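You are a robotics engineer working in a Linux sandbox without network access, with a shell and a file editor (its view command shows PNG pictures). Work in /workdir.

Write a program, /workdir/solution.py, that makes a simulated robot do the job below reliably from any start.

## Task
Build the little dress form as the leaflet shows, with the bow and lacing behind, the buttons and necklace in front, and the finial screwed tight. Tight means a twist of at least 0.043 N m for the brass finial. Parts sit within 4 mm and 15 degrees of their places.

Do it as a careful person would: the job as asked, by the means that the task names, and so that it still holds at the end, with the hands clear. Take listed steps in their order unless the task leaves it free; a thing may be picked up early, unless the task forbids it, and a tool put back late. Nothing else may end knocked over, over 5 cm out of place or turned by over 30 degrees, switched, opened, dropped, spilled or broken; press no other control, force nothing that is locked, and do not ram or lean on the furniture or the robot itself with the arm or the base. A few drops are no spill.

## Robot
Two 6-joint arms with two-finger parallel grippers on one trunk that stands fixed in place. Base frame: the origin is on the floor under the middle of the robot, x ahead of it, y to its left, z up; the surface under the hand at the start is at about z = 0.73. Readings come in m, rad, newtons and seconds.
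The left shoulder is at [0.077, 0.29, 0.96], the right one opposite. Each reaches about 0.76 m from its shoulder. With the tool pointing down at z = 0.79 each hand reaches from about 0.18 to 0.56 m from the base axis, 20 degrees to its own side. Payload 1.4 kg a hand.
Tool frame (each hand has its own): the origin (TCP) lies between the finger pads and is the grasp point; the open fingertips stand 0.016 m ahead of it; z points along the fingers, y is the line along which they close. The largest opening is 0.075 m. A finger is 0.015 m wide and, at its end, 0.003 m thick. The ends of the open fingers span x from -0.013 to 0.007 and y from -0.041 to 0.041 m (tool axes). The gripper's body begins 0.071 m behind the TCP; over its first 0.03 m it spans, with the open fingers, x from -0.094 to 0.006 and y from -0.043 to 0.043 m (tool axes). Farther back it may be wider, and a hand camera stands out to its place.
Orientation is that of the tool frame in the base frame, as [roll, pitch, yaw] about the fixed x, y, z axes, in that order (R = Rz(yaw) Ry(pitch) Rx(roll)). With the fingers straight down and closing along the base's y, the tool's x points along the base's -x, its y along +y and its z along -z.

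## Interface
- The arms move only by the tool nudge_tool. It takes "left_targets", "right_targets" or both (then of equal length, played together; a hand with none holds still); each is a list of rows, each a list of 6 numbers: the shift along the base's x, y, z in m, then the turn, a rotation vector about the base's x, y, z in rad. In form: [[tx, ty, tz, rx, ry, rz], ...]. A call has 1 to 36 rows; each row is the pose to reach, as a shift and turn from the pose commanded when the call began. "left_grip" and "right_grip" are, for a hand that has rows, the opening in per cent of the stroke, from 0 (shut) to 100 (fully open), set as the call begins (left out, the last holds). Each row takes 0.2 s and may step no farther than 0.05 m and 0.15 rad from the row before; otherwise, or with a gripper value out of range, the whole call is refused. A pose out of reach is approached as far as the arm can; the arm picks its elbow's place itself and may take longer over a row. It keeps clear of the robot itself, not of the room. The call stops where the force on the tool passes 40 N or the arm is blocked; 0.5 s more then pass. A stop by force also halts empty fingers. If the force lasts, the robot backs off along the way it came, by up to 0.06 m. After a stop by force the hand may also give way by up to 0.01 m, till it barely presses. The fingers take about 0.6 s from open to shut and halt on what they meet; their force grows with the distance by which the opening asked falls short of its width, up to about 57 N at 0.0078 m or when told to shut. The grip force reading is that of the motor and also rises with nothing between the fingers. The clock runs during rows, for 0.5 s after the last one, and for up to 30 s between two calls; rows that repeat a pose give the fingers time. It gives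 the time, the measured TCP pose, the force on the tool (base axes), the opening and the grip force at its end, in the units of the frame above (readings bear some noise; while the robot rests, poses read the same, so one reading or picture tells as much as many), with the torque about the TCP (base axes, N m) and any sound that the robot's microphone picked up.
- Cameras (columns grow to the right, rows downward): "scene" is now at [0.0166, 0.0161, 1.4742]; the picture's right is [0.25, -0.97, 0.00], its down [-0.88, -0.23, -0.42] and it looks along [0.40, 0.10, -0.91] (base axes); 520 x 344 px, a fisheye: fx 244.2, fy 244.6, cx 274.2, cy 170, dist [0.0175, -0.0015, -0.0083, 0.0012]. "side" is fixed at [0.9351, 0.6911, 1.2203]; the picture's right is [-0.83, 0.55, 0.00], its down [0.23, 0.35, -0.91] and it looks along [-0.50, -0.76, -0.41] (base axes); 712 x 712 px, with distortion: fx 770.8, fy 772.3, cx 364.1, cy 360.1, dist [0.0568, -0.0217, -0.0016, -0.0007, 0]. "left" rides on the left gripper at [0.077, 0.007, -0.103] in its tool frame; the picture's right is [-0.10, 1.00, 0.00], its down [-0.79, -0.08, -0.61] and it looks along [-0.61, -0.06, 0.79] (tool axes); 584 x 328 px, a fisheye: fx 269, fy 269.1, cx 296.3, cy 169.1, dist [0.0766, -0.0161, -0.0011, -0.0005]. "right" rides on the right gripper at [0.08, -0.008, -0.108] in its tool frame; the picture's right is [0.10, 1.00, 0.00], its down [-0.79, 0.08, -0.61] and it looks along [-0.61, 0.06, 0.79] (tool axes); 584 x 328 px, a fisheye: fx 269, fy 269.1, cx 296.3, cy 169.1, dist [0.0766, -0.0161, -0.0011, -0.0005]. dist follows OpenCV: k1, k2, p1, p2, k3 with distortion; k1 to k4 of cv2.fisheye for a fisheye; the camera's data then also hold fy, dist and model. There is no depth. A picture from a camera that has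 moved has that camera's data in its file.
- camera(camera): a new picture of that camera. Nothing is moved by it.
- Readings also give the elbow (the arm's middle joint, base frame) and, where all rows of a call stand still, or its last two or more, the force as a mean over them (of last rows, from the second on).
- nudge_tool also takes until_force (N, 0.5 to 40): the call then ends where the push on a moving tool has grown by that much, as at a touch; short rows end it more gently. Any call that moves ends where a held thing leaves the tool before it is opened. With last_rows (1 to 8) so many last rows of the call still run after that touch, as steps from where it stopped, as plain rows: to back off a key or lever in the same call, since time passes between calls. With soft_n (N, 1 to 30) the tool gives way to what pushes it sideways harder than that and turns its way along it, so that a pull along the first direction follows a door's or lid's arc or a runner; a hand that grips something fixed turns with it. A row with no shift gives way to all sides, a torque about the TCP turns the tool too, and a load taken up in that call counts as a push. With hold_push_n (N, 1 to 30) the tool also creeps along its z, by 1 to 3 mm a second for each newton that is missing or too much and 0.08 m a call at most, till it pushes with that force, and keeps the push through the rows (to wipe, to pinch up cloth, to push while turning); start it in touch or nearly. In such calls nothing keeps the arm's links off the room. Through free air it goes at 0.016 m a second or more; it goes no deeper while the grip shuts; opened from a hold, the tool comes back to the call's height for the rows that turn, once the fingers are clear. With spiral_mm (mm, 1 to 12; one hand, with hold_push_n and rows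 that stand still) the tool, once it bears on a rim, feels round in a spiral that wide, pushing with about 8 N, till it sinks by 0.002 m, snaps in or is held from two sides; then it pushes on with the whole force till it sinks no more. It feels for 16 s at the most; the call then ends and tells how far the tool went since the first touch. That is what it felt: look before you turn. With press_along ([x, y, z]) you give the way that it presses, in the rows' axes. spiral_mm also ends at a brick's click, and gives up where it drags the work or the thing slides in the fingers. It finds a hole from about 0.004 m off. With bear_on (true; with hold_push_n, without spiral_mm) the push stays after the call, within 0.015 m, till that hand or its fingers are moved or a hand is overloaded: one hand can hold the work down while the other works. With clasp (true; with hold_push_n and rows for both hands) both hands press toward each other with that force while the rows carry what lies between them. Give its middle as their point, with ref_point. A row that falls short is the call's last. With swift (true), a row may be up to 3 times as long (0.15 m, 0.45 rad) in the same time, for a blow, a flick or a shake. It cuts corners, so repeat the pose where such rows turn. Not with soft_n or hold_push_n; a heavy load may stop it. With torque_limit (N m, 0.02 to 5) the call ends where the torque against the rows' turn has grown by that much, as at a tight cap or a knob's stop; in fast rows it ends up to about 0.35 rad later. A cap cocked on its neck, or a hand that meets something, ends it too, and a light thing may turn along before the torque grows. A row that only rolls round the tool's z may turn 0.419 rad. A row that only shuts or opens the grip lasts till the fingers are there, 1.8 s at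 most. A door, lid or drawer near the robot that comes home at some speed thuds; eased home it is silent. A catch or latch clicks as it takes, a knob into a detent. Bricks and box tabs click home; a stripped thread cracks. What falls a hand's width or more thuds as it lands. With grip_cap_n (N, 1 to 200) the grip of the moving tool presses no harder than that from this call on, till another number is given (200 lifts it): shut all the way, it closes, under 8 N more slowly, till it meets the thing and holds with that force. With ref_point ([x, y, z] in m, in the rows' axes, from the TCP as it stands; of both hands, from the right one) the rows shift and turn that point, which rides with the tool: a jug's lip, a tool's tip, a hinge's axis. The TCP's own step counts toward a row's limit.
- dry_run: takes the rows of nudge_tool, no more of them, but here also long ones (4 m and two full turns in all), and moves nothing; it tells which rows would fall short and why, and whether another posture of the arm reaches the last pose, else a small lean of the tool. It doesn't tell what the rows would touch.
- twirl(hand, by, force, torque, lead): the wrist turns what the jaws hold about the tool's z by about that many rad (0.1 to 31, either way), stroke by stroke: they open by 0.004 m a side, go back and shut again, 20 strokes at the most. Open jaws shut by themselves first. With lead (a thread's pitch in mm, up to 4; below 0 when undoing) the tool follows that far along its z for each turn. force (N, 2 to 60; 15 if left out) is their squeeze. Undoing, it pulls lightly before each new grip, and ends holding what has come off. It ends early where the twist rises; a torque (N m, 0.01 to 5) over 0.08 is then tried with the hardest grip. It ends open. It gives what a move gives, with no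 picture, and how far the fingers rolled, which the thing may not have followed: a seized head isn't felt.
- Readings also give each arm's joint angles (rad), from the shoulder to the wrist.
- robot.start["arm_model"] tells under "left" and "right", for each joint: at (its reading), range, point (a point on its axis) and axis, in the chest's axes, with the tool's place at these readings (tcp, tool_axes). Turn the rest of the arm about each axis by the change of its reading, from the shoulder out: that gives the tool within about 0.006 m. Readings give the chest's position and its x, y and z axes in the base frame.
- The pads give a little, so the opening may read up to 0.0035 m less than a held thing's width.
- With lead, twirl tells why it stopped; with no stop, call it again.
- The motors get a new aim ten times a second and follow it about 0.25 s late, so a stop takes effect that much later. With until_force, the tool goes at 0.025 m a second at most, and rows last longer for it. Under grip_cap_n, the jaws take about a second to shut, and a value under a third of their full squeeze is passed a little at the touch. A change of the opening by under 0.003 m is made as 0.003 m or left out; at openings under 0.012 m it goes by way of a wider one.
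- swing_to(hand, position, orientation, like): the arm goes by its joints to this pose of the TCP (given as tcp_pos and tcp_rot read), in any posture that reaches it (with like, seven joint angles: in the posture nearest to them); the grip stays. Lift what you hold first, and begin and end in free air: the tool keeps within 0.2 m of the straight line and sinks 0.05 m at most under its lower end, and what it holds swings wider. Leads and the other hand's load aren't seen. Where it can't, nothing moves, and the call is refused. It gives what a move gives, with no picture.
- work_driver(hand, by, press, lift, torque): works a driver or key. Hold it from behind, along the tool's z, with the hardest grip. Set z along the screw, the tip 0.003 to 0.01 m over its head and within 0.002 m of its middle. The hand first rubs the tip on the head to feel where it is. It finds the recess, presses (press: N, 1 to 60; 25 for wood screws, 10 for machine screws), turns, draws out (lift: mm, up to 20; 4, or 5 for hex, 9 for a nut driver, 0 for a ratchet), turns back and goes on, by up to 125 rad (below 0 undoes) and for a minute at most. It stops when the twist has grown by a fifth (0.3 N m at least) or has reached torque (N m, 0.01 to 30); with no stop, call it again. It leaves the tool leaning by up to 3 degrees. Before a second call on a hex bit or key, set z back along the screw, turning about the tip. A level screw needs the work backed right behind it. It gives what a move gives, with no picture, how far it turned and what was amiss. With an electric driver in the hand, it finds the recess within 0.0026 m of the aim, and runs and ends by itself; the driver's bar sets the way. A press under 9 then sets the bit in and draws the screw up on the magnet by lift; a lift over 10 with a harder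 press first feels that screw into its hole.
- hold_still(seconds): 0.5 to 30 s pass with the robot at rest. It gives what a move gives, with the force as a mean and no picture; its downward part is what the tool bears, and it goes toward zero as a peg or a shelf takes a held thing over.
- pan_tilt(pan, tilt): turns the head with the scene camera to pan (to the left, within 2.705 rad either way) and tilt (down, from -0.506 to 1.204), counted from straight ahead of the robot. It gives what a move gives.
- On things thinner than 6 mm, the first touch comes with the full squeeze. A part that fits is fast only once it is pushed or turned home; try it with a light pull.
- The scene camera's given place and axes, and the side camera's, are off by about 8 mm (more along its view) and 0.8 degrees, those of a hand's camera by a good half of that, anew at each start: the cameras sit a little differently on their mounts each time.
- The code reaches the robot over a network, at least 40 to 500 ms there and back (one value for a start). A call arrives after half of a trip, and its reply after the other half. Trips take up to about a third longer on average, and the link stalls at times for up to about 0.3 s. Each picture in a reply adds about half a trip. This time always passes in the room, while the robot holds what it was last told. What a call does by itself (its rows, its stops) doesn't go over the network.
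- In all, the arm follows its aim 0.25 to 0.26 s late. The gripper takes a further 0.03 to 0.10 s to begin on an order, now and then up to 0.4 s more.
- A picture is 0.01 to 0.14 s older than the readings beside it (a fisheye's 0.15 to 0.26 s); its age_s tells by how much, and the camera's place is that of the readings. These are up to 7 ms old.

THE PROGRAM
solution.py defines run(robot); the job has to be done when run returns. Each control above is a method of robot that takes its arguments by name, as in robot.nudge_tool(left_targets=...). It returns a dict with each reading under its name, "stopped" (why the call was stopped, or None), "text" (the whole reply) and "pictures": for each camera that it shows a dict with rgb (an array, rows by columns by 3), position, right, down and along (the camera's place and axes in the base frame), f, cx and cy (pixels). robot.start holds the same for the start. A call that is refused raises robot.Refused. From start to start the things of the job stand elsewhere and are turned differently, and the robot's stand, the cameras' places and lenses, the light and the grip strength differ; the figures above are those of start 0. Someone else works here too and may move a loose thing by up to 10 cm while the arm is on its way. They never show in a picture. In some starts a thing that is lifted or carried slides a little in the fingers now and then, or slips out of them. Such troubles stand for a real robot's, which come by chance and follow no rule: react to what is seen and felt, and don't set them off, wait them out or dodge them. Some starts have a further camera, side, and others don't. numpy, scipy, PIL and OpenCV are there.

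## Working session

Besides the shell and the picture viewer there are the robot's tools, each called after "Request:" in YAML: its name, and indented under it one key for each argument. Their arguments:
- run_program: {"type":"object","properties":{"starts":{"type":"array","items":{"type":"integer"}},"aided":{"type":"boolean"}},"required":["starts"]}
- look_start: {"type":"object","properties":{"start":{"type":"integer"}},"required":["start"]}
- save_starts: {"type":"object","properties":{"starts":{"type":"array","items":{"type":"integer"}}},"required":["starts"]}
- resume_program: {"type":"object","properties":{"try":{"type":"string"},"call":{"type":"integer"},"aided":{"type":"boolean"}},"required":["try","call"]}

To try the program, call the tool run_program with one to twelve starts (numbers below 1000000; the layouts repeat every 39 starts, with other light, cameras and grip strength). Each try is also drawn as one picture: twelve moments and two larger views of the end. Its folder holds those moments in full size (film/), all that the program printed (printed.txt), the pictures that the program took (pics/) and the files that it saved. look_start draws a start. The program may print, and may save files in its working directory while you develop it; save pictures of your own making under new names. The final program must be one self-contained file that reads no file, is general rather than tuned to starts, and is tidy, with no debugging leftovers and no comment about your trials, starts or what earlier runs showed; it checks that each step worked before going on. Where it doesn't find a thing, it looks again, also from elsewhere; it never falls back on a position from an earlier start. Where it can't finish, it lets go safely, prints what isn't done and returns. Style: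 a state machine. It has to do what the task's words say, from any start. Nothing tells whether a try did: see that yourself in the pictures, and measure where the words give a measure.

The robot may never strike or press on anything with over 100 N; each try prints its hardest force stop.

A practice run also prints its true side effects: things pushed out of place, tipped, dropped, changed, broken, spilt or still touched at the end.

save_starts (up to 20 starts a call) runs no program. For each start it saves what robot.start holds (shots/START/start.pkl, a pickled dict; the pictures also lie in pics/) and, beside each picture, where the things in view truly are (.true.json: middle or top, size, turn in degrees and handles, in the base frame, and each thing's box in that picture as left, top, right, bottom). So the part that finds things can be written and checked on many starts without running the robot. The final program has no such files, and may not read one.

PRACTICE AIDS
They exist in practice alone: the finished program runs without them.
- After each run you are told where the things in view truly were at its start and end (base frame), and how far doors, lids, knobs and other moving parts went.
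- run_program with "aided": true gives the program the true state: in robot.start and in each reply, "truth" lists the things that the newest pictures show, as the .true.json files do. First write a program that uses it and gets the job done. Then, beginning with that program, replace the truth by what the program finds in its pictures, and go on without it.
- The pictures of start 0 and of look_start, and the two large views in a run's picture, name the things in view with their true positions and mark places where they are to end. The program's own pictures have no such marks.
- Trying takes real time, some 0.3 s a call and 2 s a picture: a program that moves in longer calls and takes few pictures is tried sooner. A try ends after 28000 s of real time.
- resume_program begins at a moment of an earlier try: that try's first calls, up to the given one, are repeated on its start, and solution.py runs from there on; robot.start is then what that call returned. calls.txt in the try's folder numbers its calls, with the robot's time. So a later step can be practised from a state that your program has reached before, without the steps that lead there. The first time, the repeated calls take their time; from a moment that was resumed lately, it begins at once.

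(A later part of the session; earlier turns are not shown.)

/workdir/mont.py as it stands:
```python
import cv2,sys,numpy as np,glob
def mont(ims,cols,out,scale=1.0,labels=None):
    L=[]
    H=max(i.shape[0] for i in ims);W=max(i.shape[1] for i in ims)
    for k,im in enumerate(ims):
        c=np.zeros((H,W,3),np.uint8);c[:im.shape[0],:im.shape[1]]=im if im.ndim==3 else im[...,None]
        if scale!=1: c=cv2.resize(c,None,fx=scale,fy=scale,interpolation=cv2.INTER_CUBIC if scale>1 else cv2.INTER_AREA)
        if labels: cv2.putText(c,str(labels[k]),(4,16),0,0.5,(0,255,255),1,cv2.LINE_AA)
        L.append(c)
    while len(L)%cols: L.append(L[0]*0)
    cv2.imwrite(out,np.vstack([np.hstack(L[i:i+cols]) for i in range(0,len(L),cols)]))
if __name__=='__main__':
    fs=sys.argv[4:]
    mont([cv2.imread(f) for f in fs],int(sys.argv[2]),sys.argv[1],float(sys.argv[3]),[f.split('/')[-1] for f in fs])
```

```bash
cd /workdir && cat src/88_finial.py src/90_builder.py; cat dev/x_full.py dev/logged.py
```

```text
# ---------------------------------------------------------------------------------------
# Screwing the finial on.  The form is a torsion spring: every square joint turns freely
# through its play and then gives in step with the twist, so its wind-up is the gauge.
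# ---------------------------------------------------------------------------------------

FINIAL = STANDING["finial"]
PITCH = 1 * MM
JOINTS = ORDER[1:-1]
# The wind-up of one joint: at the end of its play, and under about 0.1 N m.
PLAY, TIGHT = 5.5 * DEG, 9.0 * DEG
CAREFUL_TURN = 35 * DEG
# Ever smaller turns to and fro leave neighbouring joints at opposite ends of their play.
SETTLING_TURNS = PLAY * np.array([14, -10, 6, -2])


class Sweep:
    """An arc on which a tilted hand goes round the finial; angle 0 is its anticlockwise end."""

    def __init__(self, rig, hand=None):
        """Plans the easiest arc, or the one that begins where this hand holds the finial."""
        self.rig, self.belief, self.eyes = rig, rig.belief, None
        belief, steps = rig.belief, SWEEP_STEPS["finial"]
        self.span = (steps - 1) * ROUND_STEP
        if hand:
            self.hand = hand
            self.grasp = invert(shift(belief.place("finial")[:3, 3])) @ belief.place(hand)
            return
        options = []
        for hand in SIDE:
            grasps = FINIAL.turns[:, None] @ FINIAL.grasps
            ease = ease_of(work_room(belief, hand, FINIAL), self.axis() @ grasps)
            ease = np.min([np.roll(ease, k, 0) for k in range(steps)], 0)
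            options.append((ease.max(), hand, grasps.reshape(-1, 4, 4)[ease.argmax()]))
        ease, self.hand, self.grasp = max(options, key=lambda option: option[0])
        if ease == 0:
            raise Setback("the finial is out of reach")

    def axis(self, straight=True):
        """Where the finial would be if the form stood straight, or else where it is."""
        place = self.belief.place("finial")[:3, 3]
        return shift(np.r_[self.belief.place("foot")[:2, 3], place[2]] if straight else place)

    def tool(self, angle, straight=True):
        return self.axis(straight) @ spin(angle) @ self.grasp

    def arc(self, start, end, straight=True):
        return self.tool(np.linspace(start, end, 2 + int(abs(end - start) / (6 * DEG)))[1:], straight)

    def watch(self):
        """Brings the other hand to where it sees the whole form and is clear of the arc."""
        points = carry(self.belief.place("foot"), np.outer([0.05, 0.14, 0.225], UP))
        clear_of = self.belief.solve(self.hand, self.tool(np.linspace(0, -self.span, 5)))
        if not watch(self.rig, OTHER[self.hand], points,
                     lambda rays: 1 / (1 + ((rays[:, 2] - 0.35) / 0.3) ** 2), clear_of):
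            raise Setback("there is no place to watch the form from")

    def come(self, angle):
        """Brings the open hand from anywhere to the finial."""
        rig, hand = self.rig, self.hand
        make_way(rig, hand, self.tool(angle))
        rig.travel(hand, self.belief.solve(hand, raised(self.tool(angle), LIFT)), FINIAL.opening)
        self.watch()
        for height in (0.016, 0.0):
            look_at(rig, "finial", list(SIDE))
            rig.glide(hand, raised(self.tool(angle, False), height))

    def take(self, angle):
        rig, hand = self.rig, self.hand
        for _ in range(3):
            look_at(rig, "finial", [hand])
            if length(miss_of(self.belief, hand, self.tool(angle, False))) < 1.3 * MM:
                break
            rig.glide(hand, self.tool(angle, False), speed=0.003)
        close_on(rig, hand, FINIAL)

    def turn(self, *angles):
        """Turns the held finial through some angles, the first being the present one."""
        self.rig.glide(self.hand, *np.concatenate([self.arc(*pair) for pair in zip(angles, angles[1:])]),
                       speed=0.04)
        loosen_form(self.belief, 1.5)
        if not self.rig.holds(self.hand):
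            raise Setback("the finial slipped out of the fingers")

    def go_back(self, angle):
        self.rig.glide(self.hand, *self.arc(angle, 0.0, False), speed=0.04)

    def leave(self):
        self.rig.glide(self.hand, raised(self.belief.place(self.hand), LIFT))


def read_twist(rig, hand, guess):
    """How far each joint of the form is turned, found from the foot up; guess is for each."""
    belief = rig.belief
    view = rig.look(hand, skip=ORDER)
    fit_edges(belief, view, ["foot"])
    seen = {}
    for name, turned in zip(JOINTS, np.broadcast_to(guess, len(JOINTS))):
        joint = belief.value[name]
        belief.value[name] = joint @ spin(turned - yaw_of(joint))
        belief.loosen_turn(name, 0.0 if name == "neck" else 3 * DEG)
        seen |= fit_edges(belief, view, [name])
    view.seen = seen | fit_edges(belief, view, ["neck", "finial"])
    if sum(is_seen(name, [view]) for name in CAGES) < 2:
        raise Setback("the hoops can't be made out")
    return np.array([yaw_of(belief.value[name]) for name in JOINTS])


def wind_up(twist):
    """The clockwise turn of one joint, from those between the hoops, which show best."""
    return -np.average(twist[:4], weights=(1, 1, 4, 4))


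def start_thread(rig, hand):
    """Sets the held finial on the stud and gives it a first turn."""
    belief = rig.belief
    line_up(rig, hand)
    lower(rig, hand, THREAD_LENGTH - 0.7 * MM)
    sweep = Sweep(rig, hand)
    belief.put("finial", shift((HEIGHT["neck"] + THREAD_LENGTH) * UP), sigmas(0.3, 0.5, 0.5, 0), "neck")
    sweep.watch()
    return sweep


def thread_left(belief):
    return belief.value["finial"][2, 3] - HEIGHT["neck"]


def stroke(sweep, careful):
    """One clockwise stroke of the held finial, which is then let go; tells if it is tight."""
    rig, belief, eye = sweep.rig, sweep.belief, OTHER[sweep.hand]
    angle, wound = 0.0, PLAY
    while angle > -sweep.span + 3 * DEG and wound < TIGHT:
        step = min(CAREFUL_TURN, (TIGHT + 0.8 * DEG - wound) * len(JOINTS) * 1.2) if careful else sweep.span
        step = min(step, sweep.span + angle)
        sunk = min(PITCH * step / (2 * np.pi), max(thread_left(belief), 0))
        belief.value["finial"] = raised(belief.value["finial"], -sunk)
        sweep.turn(angle, angle - step)
        angle -= step
        if careful:
            wound = wind_up(read_twist(rig, eye, -wound))
    if wound > PLAY + 0.5 * DEG:
        back = min((wound - PLAY) * len(JOINTS), -angle)
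        sweep.turn(angle, angle + back)
        angle += back
    let_go(rig, sweep.hand, FINIAL)
    belief.loosen("finial", sigmas(0.1, 0.15, 0.2, 0))
    sweep.go_back(angle)
    read_twist(rig, eye, -PLAY)
    return wound >= TIGHT


def settle(sweep, twist):
    """Takes the twist and the bend out of the form, by its finial."""
    angles = np.r_[0, np.cumsum(SETTLING_TURNS)] - PLAY * len(JOINTS)
    angles = np.r_[twist, angles] if twist > angles[0] + 10 * DEG else angles
    angles = angles - (angles.max() + angles.min() + sweep.span) / 2
    sweep.come(angles[0])
    sweep.take(angles[0])
    sweep.turn(*angles)
    let_go(sweep.rig, sweep.hand, FINIAL)
    sweep.leave()


def faults_of(belief, farthest):
    """What is still amiss with the form, in words."""
    faults, foot = [], belief.place("foot")
    for name in ORDER[1:]:
        frame = belief.place(name)
        turn = wrap(yaw_of(frame) - yaw_of(foot))
        if length((frame - foot)[:2, 3]) > farthest or lean_of(frame) > 8 * DEG:
            faults.append(f"the {name} is out of line")
        if name not in ROUND and abs(turn) > 10 * DEG:
            faults.append(f"the {name} is turned by {turn / DEG:.0f} degrees")
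    return faults


# ---------------------------------------------------------------------------------------
# The state machine.
# ---------------------------------------------------------------------------------------

MOST_STEPS, MOST_SETBACKS, MOST_SURVEYS, MOST_TURNS = 180, 25, 4, 10


class Builder:
    """Each state takes one step, checks it and returns the next state; None ends the job."""

    def __init__(self, robot):
        self.robot, self.rig = robot, Rig(robot)
        self.belief = self.rig.belief
        self.move = self.sweep = self.setback = None
        self.last_places = []
        self.setbacks = self.surveys = self.retries = self.settlings = 0
        self.tumbled, self.tight, self.turns = False, False, 0.0

    def run(self):
        state = self.find_board
        for _ in range(MOST_STEPS):
            try:
                state = state()
            except Setback as setback:
                print(f"Setback: {setback}.")
                self.setback, self.setbacks = setback, self.setbacks + 1
                state = self.recover if self.setbacks <= MOST_SETBACKS else None
            if state is None:
                break
        self.finish()

    def find_board(self):
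        rig, belief = self.rig, self.belief
        for pan, tilt in ((-0.15, 1.0), (0.25, 1.1), (-0.4, 0.85)):
            self.robot.pan_tilt(pan=pan, tilt=tilt)
            if find_board(belief, rig.picture("scene")) or "board" in belief.value:
                for hand in SIDE:
                    rig.park(hand)
                    rig.grip(hand, STROKE)
                if find_board(belief, rig.picture("scene")):
                    return self.survey
        print("The board can't be found.")
        return None

    def survey(self):
        """Looks over the whole board, which also shows the arms' errors."""
        if self.surveys == MOST_SURVEYS:
            print("Not found: " + ", ".join(name for name in ORDER if name not in self.belief.value) + ".")
            return None
        self.surveys += 1
        views = survey(self.rig, work_top(self.belief, 0.03), 10)
        if calibrate(self.belief, views) < SUPPORT_NEEDED and not self.belief.parts():
            return self.find_board
        return self.take_in(views)

    def search(self):
        """Looks for a missing part round the place where it was last."""
        points = work_top(self.belief, 0.02)
        points = points[length((points - self.last_places.pop())[:, :2]) < 0.13]
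        return self.take_in(survey(self.rig, points, 4))

    def take_in(self, views):
        belief, had_foot = self.belief, "foot" in self.belief.value
        Search(belief, views).find(self.tumbled, 0.5 - 0.05 * max(self.surveys - 1, 0))
        self.tumbled = True
        for view in views:
            track(belief, view)
        if "foot" in belief.value and not had_foot:
            foot = belief.value["foot"]
            belief.value["foot"] = foot @ spin(wrap(yaw_of(foot), np.pi / 2) - yaw_of(foot))
        return self.decide

    def decide(self):
        belief = self.belief
        whole = len(belief.parts()) == len(ORDER)
        if len(free_hands(belief)) < len(SIDE):
            self.retries += 1
            return self.fit if whole and self.move.spot is None and self.retries < 3 else self.put_aside
        if not whole:
            return self.search if self.last_places else self.survey
        self.surveys, self.last_places = 0, []
        if is_built(belief, "finial"):
            return self.inspect if self.tight else self.take_finial
        self.move = next_move(belief, self.rig.random)
        if self.move is None:
            raise Setback("no hand can fetch the next part")
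        return self.fetch

    def fetch(self):
        self.retries = 0
        pick(self.rig, self.move)
        return self.fit if self.move.spot is None else self.stage

    def stage(self):
        put_down(self.rig, self.move)
        return self.decide

    def put_aside(self):
        """Frees the hand of a part that can't go on the way it is held."""
        spot = spot_aside(self.belief, self.move.hand, self.move.hold, self.rig.random)
        if spot is None:
            raise Setback(f"there is no place for the {self.move.hold.name}")
        self.move = self.move._replace(spot=spot)
        return self.stage()

    def fit(self):
        hand, name = self.move.hand, self.move.hold.name
        if name == "neck":
            show_socket(self.rig, hand)
        if not turn_for_seat(self.belief, hand, name):
            return self.put_aside
        if name == "finial":
            self.sweep, self.turns = start_thread(self.rig, hand), 0.0
            return self.screw
        fit(self.rig, hand)
        return self.decide

    def take_finial(self):
        self.sweep = Sweep(self.rig)
        self.sweep.come(0.0)
        self.sweep.take(0.0)
        return self.screw

    def screw(self):
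        self.turns += self.sweep.span / (2 * np.pi)
        left = min(THREAD_LENGTH - PITCH * self.turns, thread_left(self.belief) - 0.25 * MM)
        self.tight = stroke(self.sweep, careful=left < 0.45 * MM)
        if self.tight or self.turns > MOST_TURNS:
            self.sweep.leave()
            return self.inspect
        self.sweep.take(0.0)
        return self.screw

    def inspect(self):
        """Looks whether the form stands straight and untwisted."""
        self.sweep = Sweep(self.rig)
        self.sweep.watch()
        guess = [yaw_of(self.belief.value[name]) for name in JOINTS]
        read_twist(self.rig, OTHER[self.sweep.hand], guess)
        return self.straighten if faults_of(self.belief, 2.5 * MM) and self.settlings < 3 else None

    def straighten(self):
        belief = self.belief
        self.settlings += 1
        settle(self.sweep, yaw_of(invert(belief.place("foot")) @ belief.place("neck")))
        read_twist(self.rig, OTHER[self.sweep.hand], PLAY * np.array([-1, 1, 1, -1, -1, 1, 1, -1]))
        return self.inspect

    def recover(self):
        """Forgets what is no longer known after a setback, and gets the hands clear."""
        rig, belief = self.rig, self.belief
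        lost = {self.setback.name} if isinstance(self.setback, Lost) else set()
        lost |= {belief.held(hand) for hand in SIDE if belief.held(hand) and not rig.holds(hand)}
        for name in lost:
            self.last_places.append(belief.place(name)[:3, 3])
            belief.forget(name)
        for hand in SIDE:
            back_off(rig, hand, LIFT if lost else TRAVEL_GAP)
        return self.examine if lost else self.decide

    def examine(self):
        """Looks whether a part that was lost at the form is on it."""
        belief, count = self.belief, len(built(self.belief))
        name = ORDER[min(count, len(ORDER) - 1)]
        if count and name not in belief.value:
            near = length((self.last_places[-1] - belief.place("foot")[:3, 3])[:2]) < 0.03
            if near and find_on_form(self.rig, name):
                check_home(belief, name)
        return self.decide

    def finish(self):
        """Puts down what is still held, takes the hands clear and says what isn't done."""
        belief = self.belief
        steps = [self.put_aside] * (len(free_hands(belief)) < len(SIDE))
        steps += [lambda hand=hand: self.rig.park(hand) for hand in SIDE if "board" in belief.value]
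        for step in steps:
            try:
                step()
            except Setback as setback:
                print(f"Setback: {setback}.")
        undone = [f"the {name} isn't fitted" for name in ORDER[1:] if not is_built(belief, name)]
        undone = undone or faults_of(belief, 4 * MM) + ["the finial isn't tight"] * (not self.tight)
        print("Not done: " + "; ".join(undone) + "." if undone else "The dress form is built.")


def run(robot):
    Builder(robot).run()
import sys as _sys
_TN={'cast foot':'foot','turned column':'column','large skirt hoop':'large hoop','middle skirt hoop':'middle hoop','small skirt hoop':'small hoop','hip block':'hip','corset block':'corset','bust block':'bust','neck piece':'neck','brass finial':'finial','teal project board':'board'}
_OFF={'hip':-.005,'corset':.0026,'bust':.0033}
_SNAP=None
_run=run;_D={};_T0=_time.time()
def _note(*a):
    f=_D.setdefault('f',None) or _D.__setitem__('f',open('notes.txt','w')) or _D['f']
    r=_D['robot'];print(f"[{r.n} t{_D['rig'].reading['t']:.0f} c{_time.process_time():.0f}]",*a,file=f,flush=True)
def _plain(b): return dict(b.__dict__,posture={h:tuple(p) for h,p in b.posture.items()})
def _truth_errors(b,r):
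    T={_TN[t['name']]:t for t in r.last.get('truth',[]) or [] if t['name'] in _TN};o=[]
    for n in b.parts():
        if n in T and (b.parent[n]!='board' or n==_D.get('name') or n=='foot'):
            t=T[n];F=b.place(n);h=HEIGHT[n]+(0 if n=='finial' else .008 if n=='neck' else .011)
            c=carry(F,np.array([0,-_OFF.get(n,0),h/2]));e=(c-np.array(t['centre']))*1000
            y=wrap(np.degrees(yaw_of(F))-t['yaw'],360 if n in FACED else 90)
            o.append(f"{n[:3]}({e[0]:.1f},{e[1]:.1f},{e[2]:.1f}|{y:.0f}|{lean_of(F)*57.3:.0f}/{t['tilt']})")
    return ' '.join(o[:1]+o[1:][-3:])
def _wrap(owner,name,after=None,before=None):
    f=getattr(owner,name)
    def g(*a,**k):
        if before: before(*a,**k)
        x=f(*a,**k)
        if after: after(x,*a,**k)
        return x
    setattr(owner,name,g)
def _looked(v,rig,hand,skip=()):
    b=rig.belief;want=[n for n in v.seen if n in (hand,'board',_D.get('name')) or (n in ORDER and b.parent[n]!='board')]
    bad=[n for n in v.seen if n not in want and v.seen[n].support<.5 and v.seen[n].points>25]
    _note('look',hand[0],' '.join(f'{n[:3]}:{v.seen[n].support:.2f}/{v.seen[n].closeness:.2f}/{v.seen[n].points}' for n in want[:2]+want[2:][-3:]+bad),'||',_truth_errors(b,_D['robot']))
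    _pickle.dump((_D['robot'].n,hand,_plain(b)),_D['bf']);_D['bf'].flush()
def _state(name):
    def before(s):
        m=s.move;extra=''
        if name=='fetch':
            _D['name']=m.hold.name;T=s.belief.place(m.hold.name)@m.turn@m.grasp
            extra=f"{m.hold.name} {m.hand} ease {m.ease:.2f} tilt {np.degrees(np.arctan2(-T[2,0],-T[2,2])):.0f} skew {np.degrees(wrap(yaw_of(m.turn),np.pi/2)):.0f} "+('seat' if m.spot is None else f'spot {m.spot[:2,3]*1000} lean {lean_of(m.spot)*57.3:.0f}')
        if name=='recover': extra=str(s.setback)+' @'+' < '.join(f'{x.name}:{x.lineno}' for x in _traceback.extract_tb(s.setback.__traceback__)[:0:-1])
        _note('STATE',name,extra)
        if name=='decide' and not any(s.belief.held(h) for h in SIDE):
            _pickle.dump(dict(belief=_plain(s.belief),aims=s.rig.aims,tight=s.tight,last_places=s.last_places,turns=s.turns,start=_D['start']),open(f"snap_{_D['robot'].n:04d}.pkl",'wb'))
    return before
def _hooks():
    me=_sys.modules[__name__] if __name__ in _sys.modules else None
    G=type('G',(),{'__getattr__':lambda s,k:globals()[k],'__setattr__':lambda s,k,v:globals().__setitem__(k,v)})()
    _wrap(Rig,'look',_looked)
    _wrap(Rig,'glide',lambda x,rig,hand,*tools,**k:_note('glide',hand[0],'miss',miss_of(rig.belief,hand,tools[-1])*1000,gap(tools[-1],rig.belief.place(hand))[3:]*57.3))
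    _wrap(Rig,'travel',lambda x,rig,hand,goal,*a,**k:_note('travel',hand[0],'off',(rig.belief.joints(hand)-goal)*57.3))
    _wrap(Rig,'grip',lambda x,rig,hand,o:_note('grip',hand[0],f'{o*1000:.0f} -> {rig.width(hand)*1000:.1f}'))
    _wrap(G,'read_twist',lambda x,rig,*a:_note('twist',x*57.3,f'wind {wind_up(x)*57.3:.1f} thread {thread_left(rig.belief)*1000:.1f}',[(t['name'][:3],t['yaw']) for t in _D['robot'].last.get('truth',[]) or [] if 'hoop' in t['name'] or 'bust' in t['name'] or 'foot' in t['name'] or 'neck' in t['name']]))
    _wrap(G,'socket_yaw',lambda x,*a:_note('socket',x[0]*57.3,x[1]))
    _wrap(G,'watch',lambda x,*a,**k:_note('watch',x))
    _wrap(G,'find_on_form',lambda x,*a,**k:_note('find_on_form',x))
    _wrap(Search,'find',lambda x,S,*a,**k:_note('found',' '.join(f'{n[:3]}:{max(g.score for g in S.log if g.name==n):.2f}'+('' if n in S.belief.value else '(MISSING)') for n in ORDER if any(g.name==n for g in S.log))))
    _wrap(G,'calibrate',lambda x,*a,**k:_note('calibrate',x))
    for n in ('find_board','survey','search','decide','fetch','stage','put_aside','fit','take_finial','screw','inspect','straighten','recover','examine','finish'): _wrap(Builder,n,before=_state(n))
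def run(robot):
    robot=_D['robot']=Logged(robot);_D['bf']=open('beliefs.pkl','wb');_hooks()
    _D['start']=robot.start;snap=_pickle.load(open(_SNAP,'rb')) if _SNAP else None
    if snap: now=robot.start;robot.start=_D['start']=dict(now,pictures=snap['start']['pictures'])
    builder=Builder(robot);_D['rig']=rig=builder.rig
    if snap:
        robot.start=snap['start'];rig.blank=Rig(robot).blank
        rig.belief.__dict__=dict(snap['belief'],posture={h:Posture(*p) for h,p in snap['belief']['posture'].items()})
        rig.aims=snap['aims'];builder.tight=snap['tight'];builder.last_places=snap['last_places'];builder.turns=snap.get('turns',0);builder.tumbled=True;builder.find_board=builder.decide
    try: builder.run()
    except Exception: _traceback.print_exc(file=_sys.stdout)
    import resource;_note('END rss',resource.getrusage(resource.RUSAGE_SELF).ru_maxrss//1024,'wall',round(_time.time()-_T0))

import pickle as _pickle, time as _time, traceback as _traceback
np.set_printoptions(precision=1,suppress=True,linewidth=190)
_CAP=900
class Logged:
    def __init__(s,robot):
        s._r=robot;s.start=robot.start;s.Refused=robot.Refused;s._f=open('log.pkl','wb');s.n=0;s.truth={};s._put('start',{},robot.start)
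    def _put(s,name,k,r):
        _pickle.dump((name,k,r),s._f);s._f.flush();s.last=r
        for t in r.get('truth',[]) or []: s.truth[t['name']]=t
    def __getattr__(s,name):
        def call(**k):
            if s.n>=_CAP: raise RuntimeError('call cap')
            r=getattr(s._r,name)(**k);s.n+=1;s._put(name,k,r);return r
        return call
```

```bash
cd /workdir; cat dev/ed.py dev/s_recon.py; cat dev/util.py; cat dev/v_crop.py
```

```text
def sub(f,a,b):
    f='/workdir/src/'+f;s=open(f).read();assert s.count(a)==1,(f,a,s.count(a));open(f,'w').write(s.replace(a,b))
def between(f,a,z,b):
    """replaces from the start of a up to (not including) z"""
    f='/workdir/src/'+f;s=open(f).read();assert s.count(a)==1,(f,a,s.count(a));i=s.index(a);j=s.index(z,i+1) if z else len(s);open(f,'w').write(s[:i]+b+s[j:])
from util import *
import re
np.set_printoptions(precision=1)
for run in sorted(os.path.basename(p) for q in sys.argv[1:] for p in glob.glob(f'/workdir/runs/{q}*')):
    ev=re.findall(r'\[(\d+) .*?recover the (.*?) lies otherwise',open(f'/workdir/runs/{run}/notes.txt').read())
    Ls=looks_of(run) if ev else {}
    for k,n in ev:
        b,v=Ls[int(k)];b=b.copy();v.seen=fit_edges(b,v,[n]);o=[]
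        for turn in [np.eye(4)]+LOOK_ALIKES.get(n,[]):
            tr=b.copy();tr.put(n,b.value[n]@turn,sigmas(2.5,1.5,6,0 if n=='neck' else 8),'board');s=fit_edges(tr,v,[n]).get(n)
            if s: 
                c=HEIGHT[n]/2*UP;o.append(f'{s.closeness:.2f} {length(carry(tr.value[n],c)-carry(b.value[n],c))*1000:.1f}mm {length(gap(b.value[n],tr.value[n])[3:])*57.3:.0f}d lean {lean_of(tr.value[n])*57.3:.0f}')
        t=v.truth.get(n,{});s=v.seen.get(n)
        print(run[4:],k,n,f'now {s.support:.2f}/{s.closeness:.2f} lean {lean_of(b.value[n])*57.3:.0f}/{t.get("tilt")}' if s else 'unseen','|',' | '.join(o))
import sys; sys.path.insert(0,'/workdir')
import core
from core import *
import pickle, time
from mont import mont
np.set_printoptions(precision=2,suppress=True,linewidth=190)
TN={'cast foot':'foot','turned column':'column','large skirt hoop':'large hoop','middle skirt hoop':'middle hoop','small skirt hoop':'small hoop','hip block':'hip','corset block':'corset','bust block':'bust','neck piece':'neck','brass finial':'finial','teal project board':'board'}
OFF={'hip':-.005,'corset':.0026,'bust':.0033}
def tpose(t):
    n=TN[t['name']];y=np.radians(t['yaw']);o=OFF.get(n,0)
    if n=='board': return pose(rot(UP*y),[*t['centre'][:2],.739])
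    if n=='finial' and t['tilt']>60:
        R=rot(UP*y)@rot([0,np.pi/2,0]);return pose(R,np.array(t['centre'])-R[:,2]*.011)
    return pose(rot(UP*y),[t['centre'][0]-o*np.sin(y),t['centre'][1]+o*np.cos(y),t['foot_top_z'][0]])
def readlog(path):
    L=[]
    with open(path,'rb') as f:
        while True:
            try: x=pickle.load(f)
            except EOFError: break
            if isinstance(x,list): L+=x
            else: L.append(x)
    return L
def old_views(run):
    """views of the hand cameras in an old log, with the truth at that time"""
    L=readlog(f'/workdir/runs/{run}/log.pkl');post={};T={};out=[]
    for name,k,r in L:
        if 't' in r:
            for h in SIDE:
                q=np.array(r[h+'_joint angles'])[JOINTS_READ]
                sense=np.clip(post[h].sense+(q-post[h].q)/.004,-1,1) if h in post else np.zeros(6)
                post[h]=Posture(q,sense,r[h+'_width'])
        now=set()
        for t in r.get('truth',[]):
            if t['name'] in TN: T[TN[t['name']]]=t;now.add(TN[t['name']])
        if name=='camera' and k['camera'] in SIDE:
            v=View(k['camera'],r['pictures'][k['camera']],post);v.truth=dict(T);v.now=now;v.tag=r.get('tag','');out.append(v)
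    return out
def dots(im,uv,col,s):
    for u in uv:
        if np.all(np.abs(u)<5000): cv2.circle(im,tuple(int(round(((a+.5)*s-.5)*8)) for a in u),int(5+s),col,-1,cv2.LINE_AA,3)
def overlay(b,v,s=1.5,names=None,mask=False,gamma=.7):
    im=cv2.resize((255*(v.image[:,:,::-1]/255.)**gamma).astype(np.uint8),None,fx=s,fy=s,interpolation=cv2.INTER_CUBIC)
    v.aim(b);fr={n:b.place(n) for n in b.parts()}
    if mask:
        m=cv2.resize(v.covered,im.shape[1::-1]);im[cv2.morphologyEx(m,cv2.MORPH_GRADIENT,np.ones((2,2),np.uint8))>0]=(255,0,255)
    for n in names or ['board',v.hand]+b.parts():
        if n is None: continue
        t=Trace(v,b,n);t.drop_hidden(v,fr)
        if len(t)<3: continue
        t.link(b,b.motion(v.camera));t.measure(v,3);w=t.match(np.zeros(len(b.cov)),.8)[1]
        dots(im,t.pixels[w>.5],(0,255,0),s);dots(im,t.pixels[w<=.5],(0,0,255),s)
    return im
def brief(seen): return ' '.join(f'{n[:3]}:{s.support:.2f}/{s.points}' for n,s in seen.items())
def err(A,B): return gap(A,B)*np.r_[[1000]*3,[57.3]*3]
class Fake:
    def __init__(s,st): s.start=st
    def camera(s,camera): return s.start
class End(BaseException): pass
class Replay:
    class Refused(Exception): pass
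    def __init__(s,run): s.L=readlog(f'/workdir/runs/{run}/log.pkl');s.start=s.L[0][2];s.i=0;s.truth={};s.off=0;s._t(s.start)
    def _t(s,r):
        for t in r.get('truth',[]) or []: s.truth[TN.get(t['name'],t['name'])]=t
    def __getattr__(s,name):
        def call(**k):
            s.i+=1
            if s.i>=len(s.L): raise End('log ends')
            n,kk,r=s.L[s.i]
            if n!=name or k.get('camera')!=kk.get('camera'): raise End(f'diverged at {s.i}: {name} {k.get("camera")} vs {n} {kk.get("camera")}')
            s._t(r);return r
        return call
def survey_of(run):
    """belief after the head pictures, hand views and truth of a survey log"""
    L=readlog(f'/workdir/runs/{run}/log.pkl');f=Fake(L[0][2]);rig=Rig(f);b=rig.belief;V=[];T={}
    for name,k,r in L:
        for t in r.get('truth',[]) or []: T.setdefault(TN.get(t['name'],t['name']),t)
        if 't' in r:
            rig.reading=r
            for h in SIDE:
                q=rig.angles(h);b.move_arm(h,Posture(q,sense_after(b.posture[h].sense,[q-b.posture[h].q])[-1],rig.width(h)))
        if name=='camera':
            f.start=r;v=rig.picture(k['camera'])
            if v.hand: V.append(v)
            elif not V: find_board(b,v)
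            if len(V)==10: break
    return b,V,T
import glob,os
SURVEYS=sorted(os.path.basename(p) for p in glob.glob('/workdir/runs/02[34]_*'))
def crop(b,v,point,half=40,s=4,names=(),gamma=.8):
    """enlarged crop round a world point, with the outlines of some things"""
    v.aim(b);u=v.pixels(point);M=np.array([[s,0,(half-u[0])*s],[0,s,(half-u[1])*s]])
    im=cv2.warpAffine((255*(v.image[:,:,::-1]/255.)**gamma).astype(np.uint8),M,(2*half*s,)*2,flags=cv2.INTER_CUBIC)
    fr={n:b.place(n) for n in b.parts()}
    for n in names:
        if n not in b.value: continue
        t=Trace(v,b,n);t.drop_hidden(v,fr)
        if len(t)<3: continue
        t.link(b,b.motion(v.camera));t.measure(v,3);w=t.match(np.zeros(len(b.cov)),.8)[1]
        for p,ww in zip(t.pixels,w): cv2.circle(im,tuple(np.round((M@np.r_[p,1])*8).astype(int)),9,(0,255,0) if ww>.5 else (0,0,255),-1,cv2.LINE_AA,3)
    return im
def unplain(d):
    b=object.__new__(Belief);b.__dict__=dict(d,posture={h:Posture(*p) for h,p in d['posture'].items()});return b
def looks_of(run):
    """{call number: (belief after the look, view)} of a full run"""
    L=readlog(f'/workdir/runs/{run}/log.pkl');out={}
    for n,hand,d in readlog(f'/workdir/runs/{run}/beliefs.pkl'):
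        b=unplain(d);v=View(hand,L[n][2]['pictures'][hand],b.posture);v.truth={TN[t['name']]:t for t in L[n][2].get('truth',[]) or [] if t['name'] in TN};out[n]=(b,v)
    return out
def snap_of(run,n=None):
    fs=sorted(glob.glob(f'/workdir/runs/{run}/snap_*.pkl'));f=fs[-1] if n is None else [x for x in fs if int(x[-8:-4])>=n][0]
    return unplain(pickle.load(open(f,'rb'))['belief'])
from util import *
run,name=sys.argv[1:3];name=name.replace('_',' ');Ls=looks_of(run);ims=[];lab=[]
for n in map(int,sys.argv[3:]):
    b,v=Ls[n];p=carry(b.place(name),HEIGHT[name]/2*UP);ims.append(crop(b,v,p,50,4,b.parts()));lab.append(f'{n}{v.hand[0]}')
mont(ims,4,'/tmp/v.png',labels=lab)
```

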